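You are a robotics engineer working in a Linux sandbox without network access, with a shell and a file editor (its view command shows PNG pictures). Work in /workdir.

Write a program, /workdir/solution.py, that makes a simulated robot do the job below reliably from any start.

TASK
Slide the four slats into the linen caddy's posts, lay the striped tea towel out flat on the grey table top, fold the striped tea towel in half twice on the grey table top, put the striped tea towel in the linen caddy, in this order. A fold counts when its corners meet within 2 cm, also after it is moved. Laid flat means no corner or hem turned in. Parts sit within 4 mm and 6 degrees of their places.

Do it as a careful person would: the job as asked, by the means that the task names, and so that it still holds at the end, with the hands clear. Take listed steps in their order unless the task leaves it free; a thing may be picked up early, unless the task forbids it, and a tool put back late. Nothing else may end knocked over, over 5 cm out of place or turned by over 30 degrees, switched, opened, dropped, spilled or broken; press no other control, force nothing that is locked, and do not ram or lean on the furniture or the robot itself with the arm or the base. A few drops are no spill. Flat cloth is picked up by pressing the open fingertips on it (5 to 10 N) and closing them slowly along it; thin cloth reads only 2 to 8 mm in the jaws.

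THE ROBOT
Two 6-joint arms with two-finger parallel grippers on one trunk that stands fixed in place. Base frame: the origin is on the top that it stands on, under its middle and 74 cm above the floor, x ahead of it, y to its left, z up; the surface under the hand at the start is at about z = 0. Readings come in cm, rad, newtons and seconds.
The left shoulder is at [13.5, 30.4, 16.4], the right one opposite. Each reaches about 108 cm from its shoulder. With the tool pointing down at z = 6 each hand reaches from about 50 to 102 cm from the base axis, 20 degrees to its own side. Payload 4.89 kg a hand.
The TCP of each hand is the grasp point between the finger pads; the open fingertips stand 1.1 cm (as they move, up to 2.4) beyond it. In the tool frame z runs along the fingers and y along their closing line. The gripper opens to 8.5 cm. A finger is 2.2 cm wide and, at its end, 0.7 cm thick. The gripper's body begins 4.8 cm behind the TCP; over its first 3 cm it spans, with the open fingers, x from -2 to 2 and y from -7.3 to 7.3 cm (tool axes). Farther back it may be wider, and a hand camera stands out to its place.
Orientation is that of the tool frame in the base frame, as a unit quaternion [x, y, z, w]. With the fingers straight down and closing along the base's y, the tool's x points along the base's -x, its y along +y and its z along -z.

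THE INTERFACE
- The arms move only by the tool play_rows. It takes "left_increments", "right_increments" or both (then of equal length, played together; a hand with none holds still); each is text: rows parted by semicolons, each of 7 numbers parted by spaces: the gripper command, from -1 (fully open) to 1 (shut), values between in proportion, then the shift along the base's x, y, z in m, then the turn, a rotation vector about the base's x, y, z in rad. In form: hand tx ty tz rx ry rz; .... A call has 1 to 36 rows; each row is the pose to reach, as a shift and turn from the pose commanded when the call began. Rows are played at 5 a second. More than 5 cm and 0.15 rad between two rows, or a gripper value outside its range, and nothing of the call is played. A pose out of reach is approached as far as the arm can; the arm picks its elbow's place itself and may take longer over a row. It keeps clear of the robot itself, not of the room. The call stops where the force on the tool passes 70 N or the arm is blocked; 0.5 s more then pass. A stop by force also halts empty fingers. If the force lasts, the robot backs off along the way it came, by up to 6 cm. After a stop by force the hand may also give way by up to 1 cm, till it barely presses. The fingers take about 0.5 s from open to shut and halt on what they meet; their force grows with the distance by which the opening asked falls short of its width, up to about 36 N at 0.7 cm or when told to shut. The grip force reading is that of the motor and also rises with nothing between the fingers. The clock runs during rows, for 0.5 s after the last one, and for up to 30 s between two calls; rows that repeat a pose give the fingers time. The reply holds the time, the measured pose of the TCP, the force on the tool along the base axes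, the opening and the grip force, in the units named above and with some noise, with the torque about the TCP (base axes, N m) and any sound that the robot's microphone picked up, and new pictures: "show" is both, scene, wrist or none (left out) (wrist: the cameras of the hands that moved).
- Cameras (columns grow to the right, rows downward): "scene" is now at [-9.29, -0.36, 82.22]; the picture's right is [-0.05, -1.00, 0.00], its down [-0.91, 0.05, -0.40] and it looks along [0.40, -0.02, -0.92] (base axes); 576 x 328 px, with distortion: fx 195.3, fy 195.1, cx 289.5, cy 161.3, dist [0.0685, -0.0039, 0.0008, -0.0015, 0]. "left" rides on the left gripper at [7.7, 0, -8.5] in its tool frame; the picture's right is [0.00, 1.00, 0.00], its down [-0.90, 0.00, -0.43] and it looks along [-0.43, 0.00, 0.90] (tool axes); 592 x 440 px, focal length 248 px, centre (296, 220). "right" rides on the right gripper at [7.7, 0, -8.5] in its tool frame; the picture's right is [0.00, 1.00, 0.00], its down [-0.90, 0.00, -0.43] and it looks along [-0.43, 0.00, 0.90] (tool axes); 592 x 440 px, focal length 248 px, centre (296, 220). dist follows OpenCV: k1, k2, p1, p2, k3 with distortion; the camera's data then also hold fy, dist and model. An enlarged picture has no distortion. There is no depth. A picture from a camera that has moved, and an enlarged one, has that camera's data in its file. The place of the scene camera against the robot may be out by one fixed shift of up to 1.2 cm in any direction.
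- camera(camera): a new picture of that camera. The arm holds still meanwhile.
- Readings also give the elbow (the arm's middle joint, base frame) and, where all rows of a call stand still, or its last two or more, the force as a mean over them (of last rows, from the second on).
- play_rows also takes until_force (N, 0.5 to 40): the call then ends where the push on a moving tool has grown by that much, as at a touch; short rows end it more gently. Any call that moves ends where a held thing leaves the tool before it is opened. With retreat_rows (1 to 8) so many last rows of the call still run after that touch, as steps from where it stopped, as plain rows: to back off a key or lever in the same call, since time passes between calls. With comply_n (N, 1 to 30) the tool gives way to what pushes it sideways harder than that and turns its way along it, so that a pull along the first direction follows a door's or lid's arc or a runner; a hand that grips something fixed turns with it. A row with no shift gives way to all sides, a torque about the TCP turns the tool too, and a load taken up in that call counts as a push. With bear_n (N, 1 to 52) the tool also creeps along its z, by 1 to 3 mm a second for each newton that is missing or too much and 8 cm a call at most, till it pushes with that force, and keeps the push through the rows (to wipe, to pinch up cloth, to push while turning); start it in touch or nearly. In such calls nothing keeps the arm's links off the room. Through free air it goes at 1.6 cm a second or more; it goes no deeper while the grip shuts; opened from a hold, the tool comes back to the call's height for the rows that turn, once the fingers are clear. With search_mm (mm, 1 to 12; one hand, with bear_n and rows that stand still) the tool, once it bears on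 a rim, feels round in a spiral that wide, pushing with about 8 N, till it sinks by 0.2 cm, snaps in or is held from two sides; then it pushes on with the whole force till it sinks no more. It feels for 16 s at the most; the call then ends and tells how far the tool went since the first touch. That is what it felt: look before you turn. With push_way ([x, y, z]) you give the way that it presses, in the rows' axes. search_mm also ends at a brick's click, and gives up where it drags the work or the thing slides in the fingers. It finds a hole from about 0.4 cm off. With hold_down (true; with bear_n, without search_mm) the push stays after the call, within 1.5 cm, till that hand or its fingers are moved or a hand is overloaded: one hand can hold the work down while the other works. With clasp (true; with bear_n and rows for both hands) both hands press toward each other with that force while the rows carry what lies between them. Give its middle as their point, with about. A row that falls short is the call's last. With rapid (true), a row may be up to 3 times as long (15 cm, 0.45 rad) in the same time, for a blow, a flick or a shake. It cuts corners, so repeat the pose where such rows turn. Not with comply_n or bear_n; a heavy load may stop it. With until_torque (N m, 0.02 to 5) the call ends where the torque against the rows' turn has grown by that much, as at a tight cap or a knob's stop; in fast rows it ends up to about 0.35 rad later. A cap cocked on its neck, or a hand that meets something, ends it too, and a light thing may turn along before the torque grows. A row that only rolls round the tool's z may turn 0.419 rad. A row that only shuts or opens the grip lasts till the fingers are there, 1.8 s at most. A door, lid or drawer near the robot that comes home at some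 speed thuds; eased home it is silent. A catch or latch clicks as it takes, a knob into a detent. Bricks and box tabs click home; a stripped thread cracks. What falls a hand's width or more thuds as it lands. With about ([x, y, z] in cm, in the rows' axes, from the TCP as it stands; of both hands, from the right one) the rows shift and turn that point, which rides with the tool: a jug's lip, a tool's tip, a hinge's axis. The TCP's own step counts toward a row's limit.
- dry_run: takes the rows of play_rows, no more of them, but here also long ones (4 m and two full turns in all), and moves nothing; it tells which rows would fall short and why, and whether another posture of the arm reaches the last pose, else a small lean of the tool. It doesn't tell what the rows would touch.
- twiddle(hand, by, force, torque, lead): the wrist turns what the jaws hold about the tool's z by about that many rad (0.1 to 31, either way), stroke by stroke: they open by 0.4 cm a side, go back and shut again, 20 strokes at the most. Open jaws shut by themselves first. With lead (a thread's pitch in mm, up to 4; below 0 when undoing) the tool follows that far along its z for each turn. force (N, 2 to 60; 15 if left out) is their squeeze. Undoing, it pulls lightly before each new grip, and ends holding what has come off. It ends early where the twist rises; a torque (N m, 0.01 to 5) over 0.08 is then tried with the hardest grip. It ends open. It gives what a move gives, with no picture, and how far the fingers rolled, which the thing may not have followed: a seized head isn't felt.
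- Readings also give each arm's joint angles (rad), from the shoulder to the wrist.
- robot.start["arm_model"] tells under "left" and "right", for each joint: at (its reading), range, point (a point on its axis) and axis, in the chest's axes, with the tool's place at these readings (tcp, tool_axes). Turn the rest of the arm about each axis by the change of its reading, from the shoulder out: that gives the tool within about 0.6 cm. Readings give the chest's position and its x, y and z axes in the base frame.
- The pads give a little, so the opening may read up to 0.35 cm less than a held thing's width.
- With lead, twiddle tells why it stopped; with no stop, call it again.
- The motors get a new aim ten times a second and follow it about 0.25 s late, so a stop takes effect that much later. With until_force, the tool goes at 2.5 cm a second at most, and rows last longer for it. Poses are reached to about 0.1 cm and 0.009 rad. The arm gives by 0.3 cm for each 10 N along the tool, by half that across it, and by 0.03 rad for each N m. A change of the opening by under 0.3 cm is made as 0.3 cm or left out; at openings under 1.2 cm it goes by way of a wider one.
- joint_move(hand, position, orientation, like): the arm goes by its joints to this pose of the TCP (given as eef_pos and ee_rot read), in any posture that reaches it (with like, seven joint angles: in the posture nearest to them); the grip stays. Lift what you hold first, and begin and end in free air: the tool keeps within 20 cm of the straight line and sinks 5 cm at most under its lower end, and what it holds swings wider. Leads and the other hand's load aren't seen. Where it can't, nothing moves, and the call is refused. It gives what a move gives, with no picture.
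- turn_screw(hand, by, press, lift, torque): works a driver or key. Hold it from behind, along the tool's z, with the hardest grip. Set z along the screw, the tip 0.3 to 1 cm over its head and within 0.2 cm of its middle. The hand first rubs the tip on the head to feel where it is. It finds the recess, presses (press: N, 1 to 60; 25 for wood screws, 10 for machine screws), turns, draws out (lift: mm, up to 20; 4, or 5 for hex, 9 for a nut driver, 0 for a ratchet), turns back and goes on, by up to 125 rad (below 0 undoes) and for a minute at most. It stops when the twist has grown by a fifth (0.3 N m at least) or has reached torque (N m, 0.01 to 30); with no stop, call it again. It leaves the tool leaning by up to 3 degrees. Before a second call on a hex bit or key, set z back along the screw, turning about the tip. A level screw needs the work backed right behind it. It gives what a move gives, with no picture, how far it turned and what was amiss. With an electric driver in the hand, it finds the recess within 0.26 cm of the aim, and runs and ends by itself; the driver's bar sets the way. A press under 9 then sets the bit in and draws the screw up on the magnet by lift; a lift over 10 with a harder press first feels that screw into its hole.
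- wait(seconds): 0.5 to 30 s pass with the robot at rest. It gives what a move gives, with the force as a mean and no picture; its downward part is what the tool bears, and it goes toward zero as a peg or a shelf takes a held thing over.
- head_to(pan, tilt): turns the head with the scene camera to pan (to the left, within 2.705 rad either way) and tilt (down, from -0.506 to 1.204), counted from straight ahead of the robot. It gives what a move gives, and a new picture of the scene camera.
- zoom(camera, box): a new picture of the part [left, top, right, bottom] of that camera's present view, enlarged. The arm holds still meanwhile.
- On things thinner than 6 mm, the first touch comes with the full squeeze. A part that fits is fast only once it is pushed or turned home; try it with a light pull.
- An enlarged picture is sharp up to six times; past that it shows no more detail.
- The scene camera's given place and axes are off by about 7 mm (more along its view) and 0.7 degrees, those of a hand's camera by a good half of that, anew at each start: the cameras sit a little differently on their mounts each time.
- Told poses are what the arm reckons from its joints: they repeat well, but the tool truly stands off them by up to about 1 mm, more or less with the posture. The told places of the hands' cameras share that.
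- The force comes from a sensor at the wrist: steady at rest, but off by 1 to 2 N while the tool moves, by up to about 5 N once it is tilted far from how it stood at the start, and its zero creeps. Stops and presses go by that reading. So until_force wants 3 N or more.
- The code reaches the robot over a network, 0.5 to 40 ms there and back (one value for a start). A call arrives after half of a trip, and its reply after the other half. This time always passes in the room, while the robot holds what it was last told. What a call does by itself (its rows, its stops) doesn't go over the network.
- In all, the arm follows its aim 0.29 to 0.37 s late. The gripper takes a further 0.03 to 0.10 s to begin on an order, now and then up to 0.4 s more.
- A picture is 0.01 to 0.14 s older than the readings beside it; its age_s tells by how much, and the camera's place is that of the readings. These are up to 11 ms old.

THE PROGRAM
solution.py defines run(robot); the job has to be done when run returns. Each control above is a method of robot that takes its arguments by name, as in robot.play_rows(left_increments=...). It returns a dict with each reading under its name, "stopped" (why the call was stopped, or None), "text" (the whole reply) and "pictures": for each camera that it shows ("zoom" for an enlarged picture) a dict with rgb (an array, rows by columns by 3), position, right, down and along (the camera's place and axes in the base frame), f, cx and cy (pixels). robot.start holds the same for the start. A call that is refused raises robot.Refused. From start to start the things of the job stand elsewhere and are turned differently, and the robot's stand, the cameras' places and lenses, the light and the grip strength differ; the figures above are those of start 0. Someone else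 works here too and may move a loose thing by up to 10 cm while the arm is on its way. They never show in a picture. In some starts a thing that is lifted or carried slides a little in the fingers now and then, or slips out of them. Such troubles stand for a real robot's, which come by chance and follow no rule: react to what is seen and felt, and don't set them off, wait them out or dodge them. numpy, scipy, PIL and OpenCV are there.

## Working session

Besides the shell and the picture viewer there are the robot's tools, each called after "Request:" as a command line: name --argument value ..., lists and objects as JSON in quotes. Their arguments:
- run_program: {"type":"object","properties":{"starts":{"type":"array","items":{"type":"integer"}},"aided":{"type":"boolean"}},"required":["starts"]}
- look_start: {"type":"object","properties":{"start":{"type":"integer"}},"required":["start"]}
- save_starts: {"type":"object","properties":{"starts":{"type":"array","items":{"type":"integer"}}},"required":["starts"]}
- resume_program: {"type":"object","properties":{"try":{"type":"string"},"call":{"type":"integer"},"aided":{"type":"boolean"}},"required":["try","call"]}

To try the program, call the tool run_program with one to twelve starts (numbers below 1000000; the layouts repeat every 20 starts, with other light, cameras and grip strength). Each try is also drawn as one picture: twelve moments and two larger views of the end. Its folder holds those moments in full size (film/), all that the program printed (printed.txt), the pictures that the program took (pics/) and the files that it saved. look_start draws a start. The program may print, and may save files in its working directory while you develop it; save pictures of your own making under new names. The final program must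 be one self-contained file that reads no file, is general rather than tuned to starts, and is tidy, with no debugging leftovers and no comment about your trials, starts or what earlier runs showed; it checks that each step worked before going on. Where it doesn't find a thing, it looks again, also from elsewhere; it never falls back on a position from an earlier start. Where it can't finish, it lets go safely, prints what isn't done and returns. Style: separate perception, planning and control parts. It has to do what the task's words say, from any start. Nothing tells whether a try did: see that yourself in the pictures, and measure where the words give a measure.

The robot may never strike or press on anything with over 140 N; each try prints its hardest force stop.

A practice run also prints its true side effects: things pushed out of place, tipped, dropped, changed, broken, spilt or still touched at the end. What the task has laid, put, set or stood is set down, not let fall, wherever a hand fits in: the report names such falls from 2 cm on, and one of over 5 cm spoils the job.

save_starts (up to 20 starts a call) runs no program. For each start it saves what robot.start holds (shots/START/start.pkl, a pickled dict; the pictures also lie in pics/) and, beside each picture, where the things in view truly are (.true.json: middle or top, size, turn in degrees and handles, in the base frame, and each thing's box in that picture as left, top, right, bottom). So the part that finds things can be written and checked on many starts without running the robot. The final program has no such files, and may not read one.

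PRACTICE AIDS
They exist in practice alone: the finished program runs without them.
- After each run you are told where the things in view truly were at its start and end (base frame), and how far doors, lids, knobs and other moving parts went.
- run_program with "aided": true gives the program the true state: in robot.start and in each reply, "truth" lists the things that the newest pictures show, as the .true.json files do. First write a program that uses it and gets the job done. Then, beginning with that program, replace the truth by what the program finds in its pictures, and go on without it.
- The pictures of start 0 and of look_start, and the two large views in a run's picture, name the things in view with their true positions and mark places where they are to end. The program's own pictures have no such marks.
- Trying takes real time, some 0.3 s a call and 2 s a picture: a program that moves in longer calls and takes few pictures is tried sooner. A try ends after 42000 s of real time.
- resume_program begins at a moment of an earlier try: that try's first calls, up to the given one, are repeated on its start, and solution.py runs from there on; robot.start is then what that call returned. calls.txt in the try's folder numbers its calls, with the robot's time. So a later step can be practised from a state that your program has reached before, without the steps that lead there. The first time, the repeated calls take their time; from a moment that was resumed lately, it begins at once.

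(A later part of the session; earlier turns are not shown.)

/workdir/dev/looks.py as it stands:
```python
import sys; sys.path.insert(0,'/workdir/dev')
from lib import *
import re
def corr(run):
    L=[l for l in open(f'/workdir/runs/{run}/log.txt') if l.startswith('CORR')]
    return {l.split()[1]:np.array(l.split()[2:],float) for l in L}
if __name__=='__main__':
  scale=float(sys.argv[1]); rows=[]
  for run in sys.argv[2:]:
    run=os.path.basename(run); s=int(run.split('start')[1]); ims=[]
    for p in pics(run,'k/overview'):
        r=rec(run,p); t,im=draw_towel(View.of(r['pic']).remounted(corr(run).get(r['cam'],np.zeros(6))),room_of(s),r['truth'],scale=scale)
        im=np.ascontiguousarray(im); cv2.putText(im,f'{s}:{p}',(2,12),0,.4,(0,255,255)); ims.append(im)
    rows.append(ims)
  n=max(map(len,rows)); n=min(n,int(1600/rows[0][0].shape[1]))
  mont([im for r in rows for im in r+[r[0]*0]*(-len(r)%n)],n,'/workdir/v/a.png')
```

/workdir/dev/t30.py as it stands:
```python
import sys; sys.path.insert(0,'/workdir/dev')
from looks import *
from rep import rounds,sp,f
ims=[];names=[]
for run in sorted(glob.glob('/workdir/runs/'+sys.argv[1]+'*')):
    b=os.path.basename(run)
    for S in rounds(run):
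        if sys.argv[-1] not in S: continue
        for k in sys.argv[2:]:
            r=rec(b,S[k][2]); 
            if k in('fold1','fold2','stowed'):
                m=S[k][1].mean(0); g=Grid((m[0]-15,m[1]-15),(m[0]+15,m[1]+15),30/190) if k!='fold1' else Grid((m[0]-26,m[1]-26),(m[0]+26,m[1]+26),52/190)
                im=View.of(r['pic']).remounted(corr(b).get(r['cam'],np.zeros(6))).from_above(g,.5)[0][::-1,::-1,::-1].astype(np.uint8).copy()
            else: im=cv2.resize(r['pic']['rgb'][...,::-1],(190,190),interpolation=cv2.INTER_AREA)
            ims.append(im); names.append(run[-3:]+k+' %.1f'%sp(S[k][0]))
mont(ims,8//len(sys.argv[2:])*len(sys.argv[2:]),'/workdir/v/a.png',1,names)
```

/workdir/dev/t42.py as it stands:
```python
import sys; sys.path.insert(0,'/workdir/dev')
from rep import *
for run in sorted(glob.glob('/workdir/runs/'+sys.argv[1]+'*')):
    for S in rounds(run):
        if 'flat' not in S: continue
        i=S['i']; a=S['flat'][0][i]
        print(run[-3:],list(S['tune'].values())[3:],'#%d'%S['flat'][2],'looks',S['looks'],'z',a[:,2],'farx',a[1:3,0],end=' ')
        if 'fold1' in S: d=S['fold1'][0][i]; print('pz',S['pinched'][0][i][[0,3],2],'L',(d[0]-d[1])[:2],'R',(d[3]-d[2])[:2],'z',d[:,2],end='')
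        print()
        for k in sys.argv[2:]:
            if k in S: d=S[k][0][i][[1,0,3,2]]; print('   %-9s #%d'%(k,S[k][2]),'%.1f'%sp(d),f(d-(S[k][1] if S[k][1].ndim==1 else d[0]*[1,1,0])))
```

Request:
run_program --starts '[172,173,174,175,176,177,178,179,180,184,187,189]' --aided true

```text
start 172: the program ran to its end; ended at 970 s after 471 calls; force stops 0; side effects: none; picture: runs/073_start172/film.png
truly, at the start (base frame, cm): linen caddy middle [50.5, 7.5, 3.2], turned 90.0 degrees; long green slat middle [52.8, 23.3, 3.3], turned 177.0 degrees; short green slat middle [53.0, 26.7, 3.3], turned 177.0 degrees; short green slat middle [53.1, 30.1, 3.3], turned 177.0 degrees; long green slat middle [53.3, 33.5, 3.3], turned 177.0 degrees; striped tea towel middle [49.3, -27.4, 2.1], its own corners [[37.4, -29.8, 0.1], [40.9, -20.3, 0.1], [46.0, -20.1, 0.1], [58.1, -34.0, 0.1]], 21% lying open; grey table top top [32.0, -11.0, 0.0], turned 90.0 degrees; linen caddy top [50.5, 7.5, 0.8], turned 90.0 degrees; slat rack middle [53.0, 28.4, 1.1], turned 87.0 degrees
truly, at the end (base frame, cm): linen caddy middle [50.5, 7.5, 3.2], turned 90.0 degrees; long green slat middle [50.5, -3.5, 3.3], turned 180.0 degrees; short green slat middle [64.4, 7.6, 3.3], turned 90.0 degrees; short green slat middle [36.5, 7.5, 3.3], turned 90.0 degrees; long green slat middle [50.5, 18.5, 3.3], turned 180.0 degrees; striped tea towel middle [50.9, 9.2, 1.4], its own corners [[38.6, 15.2, 1.0], [39.3, 14.7, 1.1], [38.7, 13.8, 1.2], [39.2, 14.5, 1.2]], 25% lying open; grey table top top [32.0, -11.0, 0.0], turned 90.0 degrees; linen caddy top [50.5, 7.5, 0.8], turned 90.0 degrees; slat rack middle [53.1, 28.4, 1.1], turned 87.0 degrees

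start 173: the program ran to its end; ended at 844 s after 402 calls; force stops 0; side effects: none; picture: runs/073_start173/film.png
truly, at the start (base frame, cm): linen caddy middle [49.4, 6.6, 3.2], turned 89.0 degrees; long green slat middle [48.6, 23.6, 3.3], turned 171.0 degrees; short green slat middle [49.1, 27.0, 3.3], turned 171.0 degrees; short green slat middle [49.6, 30.3, 3.3], turned 171.0 degrees; long green slat middle [50.2, 33.7, 3.3], turned 171.0 degrees; striped tea towel middle [44.3, -27.4, 2.1], its own corners [[32.4, -29.8, 0.1], [35.9, -20.3, 0.1], [41.0, -20.1, 0.1], [53.1, -34.0, 0.1]], 21% lying open; grey table top top [27.0, -11.0, 0.0], turned 90.0 degrees; linen caddy top [49.4, 6.6, 0.8], turned 89.0 degrees; slat rack middle [49.4, 28.7, 1.1], turned 81.0 degrees
truly, at the end (base frame, cm): linen caddy middle [49.4, 6.6, 3.2], turned 89.0 degrees; long green slat middle [49.3, -4.4, 3.3], turned 179.0 degrees; short green slat middle [63.3, 6.4, 3.3], turned 89.0 degrees; short green slat middle [35.4, 6.6, 3.3], turned 90.0 degrees; long green slat middle [49.5, 17.6, 3.3], turned 179.0 degrees; striped tea towel middle [48.9, -35.9, 0.1], its own corners [[33.5, -59.6, 1.1], [64.2, -59.1, 0.1], [63.7, -13.5, 0.9], [33.8, -14.2, 1.6]], 100% lying open; grey table top top [27.0, -11.0, 0.0], turned 90.0 degrees; linen caddy top [49.4, 6.6, 0.8], turned 89.0 degrees

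start 174: the program ran to its end; ended at 841 s after 415 calls; force stops 0; side effects: none; picture: runs/073_start174/film.png
truly, at the start (base frame, cm): linen caddy middle [50.5, 7.5, 3.2], turned 90.0 degrees; long green slat middle [52.5, 23.0, 3.3], turned 176.0 degrees; short green slat middle [52.8, 26.4, 3.3], turned 176.0 degrees; short green slat middle [53.0, 29.8, 3.3], turned 176.0 degrees; long green slat middle [53.3, 33.2, 3.3], turned 176.0 degrees; striped tea towel middle [49.3, -27.4, 2.1], its own corners [[37.4, -29.8, 0.1], [40.9, -20.3, 0.1], [46.0, -20.1, 0.1], [58.1, -34.0, 0.1]], 21% lying open; grey table top top [32.0, -11.0, 0.0], turned 90.0 degrees; linen caddy top [50.5, 7.5, 0.8], turned 90.0 degrees; slat rack middle [52.9, 28.1, 1.1], turned 86.0 degrees
truly, at the end (base frame, cm): linen caddy middle [50.5, 7.5, 3.2], turned 90.0 degrees; long green slat middle [50.4, -3.4, 3.3], turned 180.0 degrees; short green slat middle [64.4, 7.4, 3.3], turned 90.0 degrees; short green slat middle [36.5, 7.4, 3.3], turned 90.0 degrees; long green slat middle [50.4, 18.5, 3.3], turned 180.0 degrees; striped tea towel middle [41.8, -38.6, 0.4], its own corners [[35.4, -11.2, 0.1], [56.9, -26.9, 0.6], [31.8, -63.3, 1.7], [56.7, -49.1, 1.6]], 58% lying open; grey table top top [32.0, -11.0, 0.0], turned 90.0 degrees; linen caddy top [50.5, 7.5, 0.8], turned 90.0 degrees; slat rack middle [52.9, 28.2, 1.1], turned 86.0 degrees

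start 175: the program ran to its end; ended at 847 s after 399 calls; force stops 0; side effects: none; picture: runs/073_start175/film.png
truly, at the start (base frame, cm): linen caddy middle [45.5, 7.5, 3.2], turned 90.0 degrees; long green slat middle [43.8, 22.6, 3.3], turned -179.0 degrees; short green slat middle [43.7, 26.0, 3.3], turned -179.0 degrees; short green slat middle [43.6, 29.4, 3.3], turned -179.0 degrees; long green slat middle [43.6, 32.8, 3.3], turned -179.0 degrees; striped tea towel middle [44.3, -27.4, 2.1], its own corners [[32.4, -29.8, 0.1], [35.9, -20.3, 0.1], [41.0, -20.1, 0.1], [53.1, -34.0, 0.1]], 21% lying open; grey table top top [27.0, -11.0, 0.0], turned 90.0 degrees; linen caddy top [45.5, 7.5, 0.8], turned 90.0 degrees; slat rack middle [43.7, 27.7, 1.1], turned 91.0 degrees
truly, at the end (base frame, cm): linen caddy middle [45.5, 7.5, 3.2], turned 90.0 degrees; long green slat middle [45.5, -3.5, 3.3], turned 180.0 degrees; short green slat middle [59.4, 7.5, 3.3], turned -90.0 degrees; short green slat middle [31.5, 7.6, 3.3], turned -90.0 degrees; long green slat middle [45.4, 18.4, 3.3], turned 180.0 degrees; striped tea towel middle [44.6, -33.6, 0.4], its own corners [[63.8, -53.9, 0.9], [32.7, -56.5, 0.1], [32.0, -15.9, 0.2], [50.9, -12.3, 1.5]], 80% lying open; grey table top top [27.0, -11.0, 0.0], turned 90.0 degrees; linen caddy top [45.5, 7.5, 0.8], turned 90.0 degrees
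Setback: stopped in row 1 (right hand): the held thing left the tool; the commanded pose is now the measured one

start 176: the program ran to its end; ended at 966 s after 492 calls; force stops 0; side effects: none; picture: runs/073_start176/film.png
truly, at the start (base frame, cm): linen caddy middle [45.5, 7.5, 3.2], turned 90.0 degrees; long green slat middle [46.4, 24.2, 3.3], turned 180.0 degrees; short green slat middle [46.4, 27.6, 3.3], turned 180.0 degrees; short green slat middle [46.4, 31.0, 3.3], turned 180.0 degrees; long green slat middle [46.5, 34.4, 3.3], turned 180.0 degrees; striped tea towel middle [44.3, -27.4, 2.1], its own corners [[32.4, -29.8, 0.1], [35.9, -20.3, 0.1], [41.0, -20.1, 0.1], [53.1, -34.0, 0.1]], 21% lying open; grey table top top [27.0, -11.0, 0.0], turned 90.0 degrees; linen caddy top [45.5, 7.5, 0.8], turned 90.0 degrees; slat rack middle [46.4, 29.3, 1.1], turned 90.0 degrees
truly, at the end (base frame, cm): linen caddy middle [45.5, 7.5, 3.2], turned 90.0 degrees; long green slat middle [45.4, -3.4, 3.3], turned 180.0 degrees; short green slat middle [59.5, 7.6, 3.3], turned 90.0 degrees; short green slat middle [31.6, 7.6, 3.3], turned 90.0 degrees; long green slat middle [45.7, 18.5, 3.3], turned -180.0 degrees; striped tea towel middle [45.9, 8.4, 1.6], its own corners [[34.0, 13.8, 1.2], [34.4, 13.8, 1.4], [34.3, 14.2, 0.9], [34.2, 14.5, 1.1]], 26% lying open; grey table top top [27.0, -11.0, 0.0], turned 90.0 degrees; linen caddy top [45.5, 7.5, 0.8], turned 90.0 degrees; slat rack middle [46.4, 29.6, 1.1], turned 90.0 degrees
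Setback: stopped in row 3 (left hand): the held thing left the tool; the commanded pose is now the measured one

start 177: the program ran to its end; ended at 849 s after 426 calls; force stops 0; side effects: none; picture: runs/073_start177/film.png
truly, at the start (base frame, cm): linen caddy middle [45.5, 7.5, 3.2], turned 90.0 degrees; long green slat middle [43.5, 23.1, 3.3], turned 179.0 degrees; short green slat middle [43.6, 26.5, 3.3], turned 179.0 degrees; short green slat middle [43.6, 29.9, 3.3], turned 179.0 degrees; long green slat middle [43.7, 33.3, 3.3], turned 179.0 degrees; striped tea towel middle [44.3, -27.4, 2.1], its own corners [[32.4, -29.8, 0.1], [35.9, -20.3, 0.1], [41.0, -20.1, 0.1], [53.1, -34.0, 0.1]], 21% lying open; grey table top top [27.0, -11.0, 0.0], turned 90.0 degrees; linen caddy top [45.5, 7.5, 0.8], turned 90.0 degrees; slat rack middle [43.6, 28.2, 1.1], turned 89.0 degrees
truly, at the end (base frame, cm): linen caddy middle [45.5, 7.5, 3.2], turned 90.0 degrees; long green slat middle [45.5, -3.4, 3.3], turned -180.0 degrees; short green slat middle [59.4, 7.7, 3.3], turned 90.0 degrees; short green slat middle [31.5, 7.6, 3.3], turned 90.0 degrees; long green slat middle [45.5, 18.4, 3.3], turned 180.0 degrees; striped tea towel middle [49.1, -37.5, 0.1], its own corners [[33.5, -14.1, 0.1], [63.4, -15.8, 1.6], [63.9, -60.4, 0.1], [32.8, -58.9, 0.1]], 100% lying open; grey table top top [27.0, -11.0, 0.0], turned 90.0 degrees; linen caddy top [45.5, 7.5, 0.8], turned 90.0 degrees

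start 178: the program ran to its end; ended at 812 s after 401 calls; force stops 0; side effects: none; picture: runs/073_start178/film.png
truly, at the start (base frame, cm): linen caddy middle [45.5, 7.5, 3.2], turned 90.0 degrees; long green slat middle [45.8, 23.0, 3.3], turned -177.0 degrees; short green slat middle [45.6, 26.4, 3.3], turned -177.0 degrees; short green slat middle [45.5, 29.8, 3.3], turned -177.0 degrees; long green slat middle [45.3, 33.2, 3.3], turned -177.0 degrees; striped tea towel middle [44.3, -27.4, 2.1], its own corners [[32.4, -29.8, 0.1], [35.9, -20.3, 0.1], [41.0, -20.1, 0.1], [53.1, -34.0, 0.1]], 21% lying open; grey table top top [27.0, -11.0, 0.0], turned 90.0 degrees; linen caddy top [45.5, 7.5, 0.8], turned 90.0 degrees; slat rack middle [45.6, 28.1, 1.1], turned 93.0 degrees
truly, at the end (base frame, cm): linen caddy middle [45.5, 7.4, 3.2], turned 90.0 degrees; long green slat middle [45.5, -3.6, 3.3], turned -180.0 degrees; short green slat middle [59.4, 7.3, 3.3], turned -90.0 degrees; short green slat middle [31.5, 7.4, 3.3], turned -90.0 degrees; long green slat middle [45.5, 18.3, 3.3], turned -180.0 degrees; striped tea towel middle [41.8, -34.7, 0.7], its own corners [[33.7, -26.9, 2.2], [39.4, -17.7, 0.1], [62.4, -50.1, 1.4], [32.4, -57.5, 1.0]], 65% lying open; grey table top top [27.0, -11.0, 0.0], turned 90.0 degrees; linen caddy top [45.5, 7.4, 0.8], turned 90.0 degrees

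start 179: the program ran to its end; ended at 939 s after 482 calls; force stops 0; side effects: none; picture: runs/073_start179/film.png
truly, at the start (base frame, cm): linen caddy middle [49.2, 6.7, 3.2], turned 93.0 degrees; long green slat middle [49.6, 23.0, 3.3], turned 179.0 degrees; short green slat middle [49.6, 26.4, 3.3], turned 179.0 degrees; short green slat middle [49.6, 29.8, 3.3], turned 179.0 degrees; long green slat middle [49.7, 33.2, 3.3], turned 179.0 degrees; striped tea towel middle [44.3, -27.4, 2.1], its own corners [[32.4, -29.8, 0.1], [35.9, -20.3, 0.1], [41.0, -20.1, 0.1], [53.1, -34.0, 0.1]], 21% lying open; grey table top top [27.0, -11.0, 0.0], turned 90.0 degrees; linen caddy top [49.2, 6.7, 0.8], turned 93.0 degrees; slat rack middle [49.6, 28.1, 1.1], turned 89.0 degrees
truly, at the end (base frame, cm): linen caddy middle [49.2, 6.7, 3.2], turned 93.0 degrees; long green slat middle [49.8, -4.3, 3.3], turned -177.0 degrees; short green slat middle [63.1, 7.5, 3.3], turned 93.0 degrees; short green slat middle [35.3, 5.8, 3.3], turned 93.0 degrees; long green slat middle [48.6, 17.7, 3.3], turned -177.0 degrees; striped tea towel middle [48.4, -36.4, 0.2], its own corners [[64.2, -12.6, 0.1], [33.1, -13.6, 1.3], [33.4, -59.2, 1.2], [64.2, -58.1, 0.8]], 100% lying open; grey table top top [27.0, -11.0, 0.0], turned 90.0 degrees; linen caddy top [49.2, 6.7, 0.8], turned 93.0 degrees
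Setback: stopped in row 3 (left hand): the held thing left the tool; the commanded pose is now the measured one
Setback: stopped in row 18 (left hand): the held thing left the tool; the commanded pose is now the measured one

start 180: the program ran to its end; ended at 947 s after 476 calls; force stops 0; side effects: none; picture: runs/073_start180/film.png
truly, at the start (base frame, cm): linen caddy middle [49.2, 16.6, 3.2], turned 97.0 degrees; long green slat middle [45.5, 32.9, 3.3], turned 180.0 degrees; short green slat middle [45.5, 36.3, 3.3], turned 180.0 degrees; short green slat middle [45.5, 39.7, 3.3], turned 180.0 degrees; long green slat middle [45.5, 43.1, 3.3], turned 180.0 degrees; striped tea towel middle [44.3, -17.4, 2.1], its own corners [[32.4, -19.8, 0.1], [35.9, -10.3, 0.1], [41.0, -10.1, 0.1], [53.1, -24.0, 0.1]], 21% lying open; grey table top top [27.0, -1.0, 0.0], turned 90.0 degrees; linen caddy top [49.2, 16.6, 0.8], turned 97.0 degrees; slat rack middle [45.5, 38.0, 1.1], turned 90.0 degrees
truly, at the end (base frame, cm): linen caddy middle [49.2, 16.6, 3.2], turned 97.0 degrees; long green slat middle [50.6, 5.7, 3.3], turned -173.0 degrees; short green slat middle [63.0, 18.4, 3.3], turned 97.0 degrees; short green slat middle [35.3, 14.8, 3.3], turned 97.0 degrees; long green slat middle [47.9, 27.4, 3.3], turned -173.0 degrees; striped tea towel middle [49.1, 17.7, 1.5], its own corners [[36.5, 20.8, 1.2], [36.9, 21.5, 1.2], [35.9, 21.7, 0.9], [36.4, 21.2, 1.1]], 26% lying open; grey table top top [27.0, -1.0, 0.0], turned 90.0 degrees; linen caddy top [49.2, 16.6, 0.8], turned 97.0 degrees; slat rack middle [45.5, 37.9, 1.1], turned 90.0 degrees

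start 184: the program ran to its end; ended at 802 s after 387 calls; force stops 0; side effects: none; picture: runs/073_start184/film.png
truly, at the start (base frame, cm): linen caddy middle [54.1, 16.8, 3.2], turned 93.0 degrees; long green slat middle [47.8, 34.2, 3.3], turned -173.0 degrees; short green slat middle [47.4, 37.6, 3.3], turned -173.0 degrees; short green slat middle [47.0, 41.0, 3.3], turned -173.0 degrees; long green slat middle [46.6, 44.3, 3.3], turned -173.0 degrees; striped tea towel middle [49.3, -17.4, 2.1], its own corners [[37.4, -19.8, 0.1], [40.9, -10.3, 0.1], [46.0, -10.1, 0.1], [58.1, -24.0, 0.1]], 21% lying open; grey table top top [32.0, -1.0, 0.0], turned 90.0 degrees; linen caddy top [54.1, 16.8, 0.8], turned 93.0 degrees; slat rack middle [47.2, 39.3, 1.1], turned 97.0 degrees
truly, at the end (base frame, cm): linen caddy middle [54.1, 16.8, 3.2], turned 93.0 degrees; long green slat middle [54.6, 5.8, 3.3], turned -177.0 degrees; short green slat middle [68.1, 17.5, 3.3], turned -87.0 degrees; short green slat middle [40.2, 16.2, 3.3], turned -88.0 degrees; long green slat middle [53.8, 27.7, 3.3], turned -177.0 degrees; striped tea towel middle [49.7, -24.6, 0.2], its own corners [[36.1, -3.2, 3.1], [64.8, -2.2, 0.1], [63.6, -47.5, 0.5], [36.3, -42.5, 2.8]], 85% lying open; grey table top top [32.0, -1.0, 0.0], turned 90.0 degrees; linen caddy top [54.1, 16.8, 0.8], turned 93.0 degrees; slat rack middle [47.2, 39.3, 1.1], turned 97.0 degrees

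start 187: the program ran to its end; ended at 828 s after 416 calls; force stops 0; side effects: striped tea towel is still touched; picture: runs/073_start187/film.png
truly, at the start (base frame, cm): linen caddy middle [40.5, 7.5, 3.2], turned 90.0 degrees; long green slat middle [42.6, 23.0, 3.3], turned -178.0 degrees; short green slat middle [42.5, 26.4, 3.3], turned -178.0 degrees; short green slat middle [42.4, 29.8, 3.3], turned -178.0 degrees; long green slat middle [42.3, 33.2, 3.3], turned -178.0 degrees; striped tea towel middle [39.3, -27.4, 2.1], its own corners [[27.4, -29.8, 0.1], [30.9, -20.3, 0.1], [36.0, -20.1, 0.1], [48.1, -34.0, 0.1]], 21% lying open; grey table top top [22.0, -11.0, 0.0], turned 90.0 degrees; linen caddy top [40.5, 7.5, 0.8], turned 90.0 degrees; slat rack middle [42.4, 28.1, 1.1], turned 92.0 degrees
truly, at the end (base frame, cm): linen caddy middle [40.4, 7.5, 3.2], turned 90.0 degrees; long green slat middle [40.5, -3.5, 3.3], turned 180.0 degrees; short green slat middle [54.3, 7.5, 3.3], turned -90.0 degrees; short green slat middle [26.4, 7.4, 3.3], turned -90.0 degrees; long green slat middle [40.3, 18.4, 3.3], turned -180.0 degrees; striped tea towel middle [37.7, -41.9, 0.7], its own corners [[27.4, -24.1, 0.1], [42.2, -18.9, 1.3], [55.5, -61.3, 0.1], [25.4, -62.6, 5.4]], 74% lying open; grey table top top [22.0, -11.0, 0.0], turned 90.0 degrees; linen caddy top [40.4, 7.5, 0.8], turned 90.0 degrees

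start 189: the program ran to its end; ended at 818 s after 398 calls; force stops 0; side effects: none; picture: runs/073_start189/film.png
truly, at the start (base frame, cm): linen caddy middle [40.5, 7.5, 3.2], turned 90.0 degrees; long green slat middle [38.7, 22.7, 3.3], turned -179.0 degrees; short green slat middle [38.7, 26.1, 3.3], turned -179.0 degrees; short green slat middle [38.6, 29.5, 3.3], turned -179.0 degrees; long green slat middle [38.6, 32.9, 3.3], turned -179.0 degrees; striped tea towel middle [39.3, -27.4, 2.1], its own corners [[27.4, -29.8, 0.1], [30.9, -20.3, 0.1], [36.0, -20.1, 0.1], [48.1, -34.0, 0.1]], 21% lying open; grey table top top [22.0, -11.0, 0.0], turned 90.0 degrees; linen caddy top [40.5, 7.5, 0.8], turned 90.0 degrees; slat rack middle [38.7, 27.8, 1.1], turned 91.0 degrees
truly, at the end (base frame, cm): linen caddy middle [40.5, 7.5, 3.2], turned 90.0 degrees; long green slat middle [40.5, -3.5, 3.3], turned 180.0 degrees; short green slat middle [54.4, 7.5, 3.3], turned -90.0 degrees; short green slat middle [26.5, 7.5, 3.3], turned -90.0 degrees; long green slat middle [40.4, 18.4, 3.3], turned 180.0 degrees; striped tea towel middle [43.6, -43.0, 0.1], its own corners [[59.3, -19.3, 0.1], [28.8, -20.8, 1.7], [28.5, -65.2, 1.2], [59.5, -65.1, 0.2]], 100% lying open; grey table top top [22.0, -11.0, 0.0], turned 90.0 degrees; linen caddy top [40.5, 7.5, 0.8], turned 90.0 degrees
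Setback: stopped in row 13 (left hand): the held thing left the tool; the commanded pose is now the measured one
```

```bash
cd /workdir; cat dev/seq.py; python dev/seq.py 073; grep -h RIMH runs/073_*/log.txt | awk '{printf "%s:%s ", $2, $3}'; python dev/t42.py 073 laid fold2 s_gripped stowed | cut -c1-170; python dev/t30.py 073 fold1 laid fold2 stowed
```

```text
"""Compact story of each run: looks, actions, setbacks."""
import sys, re, glob, ast
import numpy as np
for run in sorted(glob.glob('/workdir/runs/'+sys.argv[1]+'*')):
    out=[]; last=None; z=None; op=''
    for l in open(run+'/log.txt'):
        m=re.match(r'#(\d+) t=([\d.]+) (\S+)',l)
        if m:
            n,t,who=m.groups()
            for a in ('take_flat','take_hem','take_up','take_out','let_go','fold_lengthwise','fold_across','stow'):
                if a in who and a!=last:
                    if a=='let_go': out.append('!'+op)
                    else: out.append(a.replace('take_','').replace('fold_','').upper())
                    last=a
            ops=re.findall(r'op([\d.]+)',l)
            if ops and 'let_go' not in who: op='/'.join(ops)
        elif l.startswith('#') and 'PIC' in l and '([[' in l:
            c=np.array(ast.literal_eval(l[l.index('([['):])[0]); n=l.split()[0][1:]
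        elif l.startswith('TOWEL'):
            a=float(re.search(r'area ([\d.]+)',l).group(1)); s=np.array(re.search(r'size \[([^\]]*)\]',l).group(1).split(),float); u=float(re.search(r'uneven ([\d.]+)',l).group(1))
            if a>0.9:
                near=c[np.argsort(c[:,0])[:2]]; near=near[np.argsort(-near[:,1])]
                mis=np.abs(s-[30.8,46]*2).max()
                out.append('[#%s %s z%.1f,%.1f]'%(n,'flat' if mis<1.3 and u<1.9 and a>0.96 else 'a%.2f m%.1f u%.1f'%(a,mis,u),*near[:,2]))
            else: out.append('[%.2f]'%a)
            last=None if last!='take_up' else last
        elif l.startswith('SETBACK'): out.append('SB:'+l[8:40].strip())
    print(run[-3:],'t=%s'%t,' '.join(out)); print()
172 t=969.7 [0.22] UP [0.44] [0.87] HEM [#196 flat z1.2,1.1] LENGTHWISE [0.53] ACROSS [0.51] ACROSS [0.28] STOW [0.26] OUT !0.23 OUT !0.23 OUT !0.23 OUT !0.23 [0.35] UP [0.48] [0.60] HEM [#374 flat z1.5,1.4] LENGTHWISE [0.52] ACROSS [0.49] ACROSS [0.27] STOW [0.25]

173 t=843.5 [0.21] UP [0.48] [0.88] HEM [#198 flat z1.2,1.2] LENGTHWISE [0.53] ACROSS [0.50] ACROSS [0.27] STOW [0.25] OUT !0.23 OUT !0.23 OUT !0.23 OUT !0.23 [0.37] UP [0.38] [0.62] HEM [#372 flat z0.3,1.3] HEM

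174 t=841.0 [0.21] UP [0.43] [0.82] HEM [#196 flat z0.1,1.2] LENGTHWISE [0.53] ACROSS [0.50] ACROSS [0.27] STOW [0.25] OUT !0.36 OUT !0.36 OUT !0.36 OUT !0.36 [0.33] UP [0.50] [0.59] HEM [0.72] UP [0.48]

175 t=846.7 [0.22] UP [0.43] [0.59] HEM [#192 a0.99 m2.9 u1.5 z0.1,1.1] HEM [#214 flat z0.7,1.1] HEM [#237 a1.03 m1.3 u1.4 z0.1,1.1] UP [0.48] [0.60] HEM [#295 a0.94 m3.4 u1.9 z2.6,1.7] HEM [#319 flat z1.0,0.1] HEM !0.24/0.2 [#341 flat z1.0,0.1] UP [0.51] [0.60] HEM

176 t=965.5 !0.0 [0.22] UP [0.49] [0.90] HEM [#218 flat z1.3,1.1] LENGTHWISE [0.53] ACROSS [0.50] ACROSS [0.27] STOW [0.25] OUT !0.85 OUT !0.85 OUT !0.85 OUT !0.85 [0.35] UP [0.38] [0.54] HEM [#398 flat z1.7,1.2] LENGTHWISE [0.53] ACROSS [0.50] ACROSS [0.27] STOW [0.25]

177 t=848.5 [0.21] UP [0.45] [0.87] HEM [#196 flat z1.2,1.2] LENGTHWISE [0.53] ACROSS [0.50] ACROSS [0.27] STOW [0.25] OUT !0.2 OUT !0.2 OUT !0.2 OUT !0.2 [0.40] HEM [0.62] UP [0.36] [0.58] HEM [0.86] HEM

178 t=812.2 [0.22] UP [0.49] [0.56] HEM [#196 flat z0.1,1.2] HEM [#228 flat z1.3,1.5] LENGTHWISE [0.52] ACROSS [0.50] ACROSS [0.27] STOW [0.25] OUT !0.21 OUT !0.21 OUT !0.21 OUT !0.21 [0.32] UP [0.29] [0.40] HEM

179 t=939.5 !0.0 [0.21] UP [0.49] [0.83] HEM [#240 flat z1.3,1.2] LENGTHWISE [0.53] ACROSS [0.50] ACROSS [0.27] STOW [0.24] OUT !0.28 OUT !0.28 OUT !0.28 OUT !0.28 [0.31] UP [0.32] [0.54] HEM [#429 a0.98 m1.7 u2.2 z1.0,0.4] HEM [#454 flat z0.1,0.3] HEM

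180 t=946.5 [0.21] UP [0.42] [0.90] HEM [#202 flat z1.3,0.9] LENGTHWISE [0.53] ACROSS [0.50] ACROSS [0.27] STOW [0.25] OUT !0.24 OUT !0.24 OUT !0.24 OUT !0.24 [0.39] UP [0.55] [#356 a1.02 m0.9 u2.0 z0.1,0.1] HEM [#380 flat z2.1,1.0] LENGTHWISE [0.54] ACROSS [0.51] ACROSS [0.28] STOW [0.25]

184 t=801.6 [0.21] UP [0.39] [0.42] HEM [0.39] UP [0.42] [0.59] HEM [#255 a1.00 m1.4 u2.0 z1.0,2.1] HEM [#279 a1.01 m1.8 u1.7 z1.2,1.0] HEM [#302 flat z1.2,1.5] UP [0.43] [0.60] HEM [#369 a0.97 m2.6 u1.9 z0.1,0.1] HEM

187 t=828.2 [0.21] UP [0.42] [0.88] HEM [#205 flat z1.2,1.1] LENGTHWISE [0.53] ACROSS [0.50] ACROSS [0.26] STOW [0.24] OUT !0.19 OUT !0.19 OUT !0.19 OUT !0.19 [0.31] UP [0.35] [0.46] [0.44] [0.57] HEM

189 t=818.4 !0.0 [0.21] UP [0.51] [0.58] HEM [0.86] HEM [#243 a0.96 m3.6 u1.1 z0.1,1.1] HEM [#264 a0.96 m3.4 u1.1 z2.1,0.9] UP [0.36] [0.53] [0.56] [0.59] HEM [#369 flat z0.3,0.2] HEM

1.2:0.96 1.1:0.9 1.5:1.21 1.4:1.21 1.2:1.07 1.2:0.89 0.3:-0.48 0.1:0.8 1.2:0.93 1.0:1.09 0.1:0.15 1.3:1.07 1.1:0.88 1.7:1.48 1.2:0.95 1.2:0.93 1.2:0.88 0.1:-0.74 1.3:1.05 1.5:1.28 1.3:1.14 1.2:0.96 0.1:0.0 1.3:1.1 0.9:0.78 2.1:1.63 1.0:0.9 1.2:1.12 1.1:0.87 0.3:0.0 172 [6.0, 1.15] #204 looks 4 z [1.2 1.  0.1 1.1] farx [69.  69.2] pz [3.5 3.4] L [ 0.4 -0.2] R [ 0.4 -0.2] z [0.3 0.2 0.1 0.2]
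   laid      #243 2.3 (2.2 2.0 -1.2) (2.6 1.8 -1.1) (1.8 1.3 0.7) (1.6 1.5 0.9)
   fold2     #254 1.0 (0.0 0.0 0.2) (0.4 -0.2 0.2) (-0.2 -0.4 0.4) (-0.5 -0.5 0.6)
   s_gripped #275 0.8 (-2.5 -2.5 0.4) (-2.9 -2.4 0.5) (-2.5 -2.1 0.7) (-2.2 -2.0 0.7)
   stowed    #292 1.5 (0.0 0.0 1.0) (0.1 0.3 1.1) (0.5 -0.3 1.3) (1.2 -0.6 1.4)
172 [6.0, 1.15] #382 looks 4 z [1.5 1.2 2.  1.4] farx [68.8 66.9] pz [3.6 3.2] L [-0.3 -0.7] R [-0.4 -0.2] z [0.3 0.1 1.  0.9]
   laid      #422 2.5 (3.3 2.0 -1.2) (3.0 1.3 -1.1) (2.4 1.9 1.1) (3.1 1.8 1.2)
   fold2     #433 1.4 (0.0 0.0 0.1) (-0.3 -0.7 0.3) (-1.0 0.5 0.3) (-0.4 0.3 0.3)
   s_gripped #454 1.4 (-2.5 -1.8 0.2) (-2.3 -1.3 0.2) (-1.5 -2.4 0.6) (-2.2 -2.2 0.7)
   stowed    #471 1.4 (0.0 0.0 1.0) (0.7 -0.5 1.1) (0.1 -1.4 1.2) (0.6 -0.7 1.2)
173 [6.0, 1.15] #206 looks 4 z [1.2 0.9 0.1 1.2] farx [64.1 64.4] pz [3.6 3.4] L [-0.2 -0.2] R [ 0.2 -0.2] z [0.4 0.3 0.1 0.2]
   laid      #243 3.2 (3.3 1.5 -1.3) (3.1 1.3 -1.1) (3.3 1.9 1.1) (2.8 1.4 1.9)
   fold2     #254 1.2 (0.0 0.0 0.1) (-0.2 -0.2 0.3) (0.0 1.0 0.4) (-0.1 0.8 0.6)
   s_gripped #275 1.3 (-2.1 -1.4 0.2) (-1.9 -1.3 0.2) (-2.1 -2.5 0.7) (-1.9 -2.3 0.8)
   stowed    #292 0.9 (0.0 0.0 0.9) (0.3 -0.3 1.1) (-0.6 -0.4 1.3) (0.1 -0.5 1.5)
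174 [8.0, 1.15] #204 looks 4 z [0.1 1.  0.1 1.2] farx [68.1 69.1] pz [2.  3.4] L [-1.2 -1.3] R [ 0.3 -0.1] z [1.1 0.5 0.1 0.2]
   laid      #241 2.4 (2.2 2.1 -1.2) (0.9 0.9 -0.5) (1.6 1.5 0.8) (1.3 1.6 1.0)
   fold2     #252 1.0 (0.0 0.0 0.3) (-0.4 -0.5 0.7) (0.0 -0.4 0.9) (-0.2 -0.5 1.1)
   s_gripped #273 1.0 (-3.3 -2.4 0.6) (-3.2 -2.2 0.7) (-3.4 -2.1 0.9) (-3.1 -1.9 1.5)
   stowed    #290 1.3 (0.0 0.0 1.1) (0.3 -0.3 1.5) (0.4 -0.3 1.7) (1.1 -0.3 1.7)
176 [6.0, 1.15] #226 looks 4 z [1.3 1.1 0.1 1.1] farx [63.9 64.5] pz [3.6 3.4] L [ 0.1 -0.1] R [ 0.3 -0.4] z [0.6 0.4 0.1 0.2]
   laid      #263 2.0 (2.1 1.9 -1.0) (2.2 1.8 -0.9) (1.8 1.6 0.9) (1.6 1.5 0.9)
   fold2     #274 0.5 (0.0 0.0 0.3) (0.1 -0.1 0.4) (-0.2 0.2 0.5) (-0.3 -0.2 0.6)
   s_gripped #295 0.4 (-1.9 -2.2 0.5) (-2.0 -2.1 0.5) (-1.8 -2.3 0.7) (-1.8 -1.9 0.7)
   stowed    #312 1.4 (0.0 0.0 1.0) (0.3 -0.2 1.1) (0.4 -0.6 1.3) (1.2 -0.5 1.5)
176 [6.0, 1.15] #406 looks 4 z [1.7 0.9 0.2 1.2] farx [63.3 64.3] pz [3.7 3.4] L [0.4 0.3] R [0.2 0.1] z [0.3 0.1 0.1 0.2]
   laid      #443 2.6 (2.5 1.3 -1.3) (2.9 1.6 -1.1) (2.5 1.5 0.8) (2.3 1.9 1.2)
   fold2     #454 0.8 (0.0 0.0 0.1) (0.4 0.3 0.3) (0.0 0.6 0.4) (0.0 0.7 0.5)
   s_gripped #475 1.8 (-3.0 -1.5 -0.5) (-3.6 -1.7 0.3) (-3.2 -1.8 1.0) (-3.1 -2.0 1.2)
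   stowed    #492 0.8 (0.0 0.0 0.9) (-0.1 0.3 1.1) (-0.3 -0.4 1.2) (0.1 -0.4 1.4)
177 [6.0, 1.15] #204 looks 4 z [1.2 0.9 0.1 1.2] farx [64.3 64.6] pz [3.7 3.5] L [-0.3 -0.4] R [-0.2  0.1] z [0.6 0.5 0.1 0.3]
   laid      #243 2.4 (2.9 1.5 -1.1) (2.7 1.1 -1.0) (2.6 1.9 0.7) (3.0 1.8 1.3)
   fold2     #254 1.4 (0.0 0.0 0.1) (-0.3 -0.3 0.3) (-0.3 0.9 0.4) (0.4 0.9 0.6)
   s_gripped #275 1.7 (-2.4 -1.5 0.3) (-2.1 -1.2 0.3) (-2.2 -2.2 0.7) (-3.0 -2.4 1.1)
   stowed    #292 1.0 (0.0 0.0 0.9) (0.5 -0.4 1.1) (-0.5 -0.6 1.3) (-0.1 0.1 1.4)
178 [8.0, 1.15] #236 looks 5 z [1.3 2.5 0.1 1.5] farx [64.  63.9] pz [3.3 3.7] L [-0.1  0.2] R [-0.4  0.4] z [0.2 0.1 0.1 0.3]
   laid      #273 2.9 (2.4 1.0 -1.3) (2.3 1.2 -1.2) (1.4 1.9 1.0) (2.3 2.2 1.3)
   fold2     #284 1.9 (0.0 0.0 0.1) (-0.2 0.1 0.2) (-1.0 1.4 0.4) (-0.1 1.6 1.1)
   s_gripped #305 1.8 (-2.2 -0.9 0.1) (-2.1 -1.0 0.2) (-1.3 -2.2 0.6) (-2.2 -2.5 0.9)
   stowed    #322 1.6 (0.0 0.0 0.9) (0.1 -0.2 1.1) (-0.8 -1.2 1.3) (-1.0 -0.7 1.9)
179 [8.0, 1.15] #248 looks 4 z [1.3 1.1 0.1 1.2] farx [62.5 64.6] pz [3.6 3.4] L [-0.1  0. ] R [0.5 0. ] z [0.4 0.3 0.1 0.2]
   laid      #287 2.3 (2.7 1.9 -1.2) (2.7 2.0 -1.0) (2.5 1.7 1.0) (2.3 1.8 1.1)
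   fold2     #298 0.6 (0.0 0.0 0.2) (-0.1 0.1 0.3) (-0.1 0.1 0.5) (-0.3 0.0 0.7)
   s_gripped #319 0.4 (-1.4 -2.2 0.4) (-1.5 -2.1 0.5) (-1.6 -2.3 0.6) (-1.6 -2.2 0.7)
   stowed    #336 1.0 (0.0 0.0 0.9) (0.4 -0.1 1.1) (0.5 -0.2 1.3) (0.9 0.1 1.4)
180 [6.0, 1.15] #210 looks 4 z [1.3 1.  0.1 0.9] farx [64.  64.5] pz [3.6 3.4] L [-0.1 -0.2] R [ 0.5 -0.1] z [0.4 0.3 0.1 0.2]
   laid      #249 2.3 (2.2 2.1 -1.1) (2.1 1.9 -1.0) (1.7 1.4 0.8) (1.4 1.6 0.9)
   fold2     #260 1.0 (0.0 0.0 0.1) (-0.1 -0.2 0.3) (-0.4 -0.4 0.4) (-0.6 -0.7 0.6)
   s_gripped #281 1.0 (-3.8 -2.1 0.7) (-3.6 -1.9 0.9) (-3.3 -1.6 1.2) (-3.1 -1.4 1.2)
   stowed    #298 1.6 (0.0 0.0 0.9) (0.1 -0.3 1.1) (0.7 -0.6 1.3) (1.4 -0.6 1.4)
180 [6.0, 1.15] #388 looks 4 z [2.1 1.1 1.5 1. ] farx [63.2 63.7] pz [3.6 3.3] L [-0.3 -0.3] R [ 0.1 -0.1] z [0.4 0.3 0.8 1. ]
   laid      #427 2.2 (3.1 1.9 -1.2) (2.8 1.6 -1.0) (2.3 1.5 0.8) (2.9 1.5 1.0)
   fold2     #438 0.8 (0.0 0.0 0.1) (-0.4 -0.3 0.3) (-0.7 -0.1 0.4) (-0.2 -0.4 0.3)
   s_gripped #459 0.9 (-2.5 -2.2 0.4) (-2.3 -2.0 0.5) (-2.0 -2.3 0.7) (-2.8 -2.0 0.7)
   stowed    #476 1.1 (0.0 0.0 0.9) (0.5 -0.5 1.1) (0.6 -0.9 1.2) (1.0 -0.2 1.2)
187 [8.0, 1.15] #213 looks 4 z [1.2 1.1 0.1 1.1] farx [59.  59.5] pz [3.6 3.4] L [-0.4 -0.1] R [ 0.3 -0.1] z [0.5 0.4 0.1 0.2]
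   laid      #250 2.9 (3.2 1.8 -1.2) (2.8 1.7 -1.1) (3.0 1.4 1.2) (2.7 1.5 1.6)
   fold2     #261 0.6 (0.0 0.0 0.1) (-0.4 -0.1 0.3) (0.0 0.2 0.5) (-0.1 0.2 0.7)
   s_gripped #282 0.6 (-2.3 -2.1 0.5) (-2.0 -2.2 0.6) (-2.5 -2.4 0.8) (-2.4 -2.4 0.9)
   stowed    #299 0.8 (0.0 0.0 1.0) (0.4 -0.4 1.1) (0.3 -0.1 1.3) (0.6 -0.3 1.5)
```

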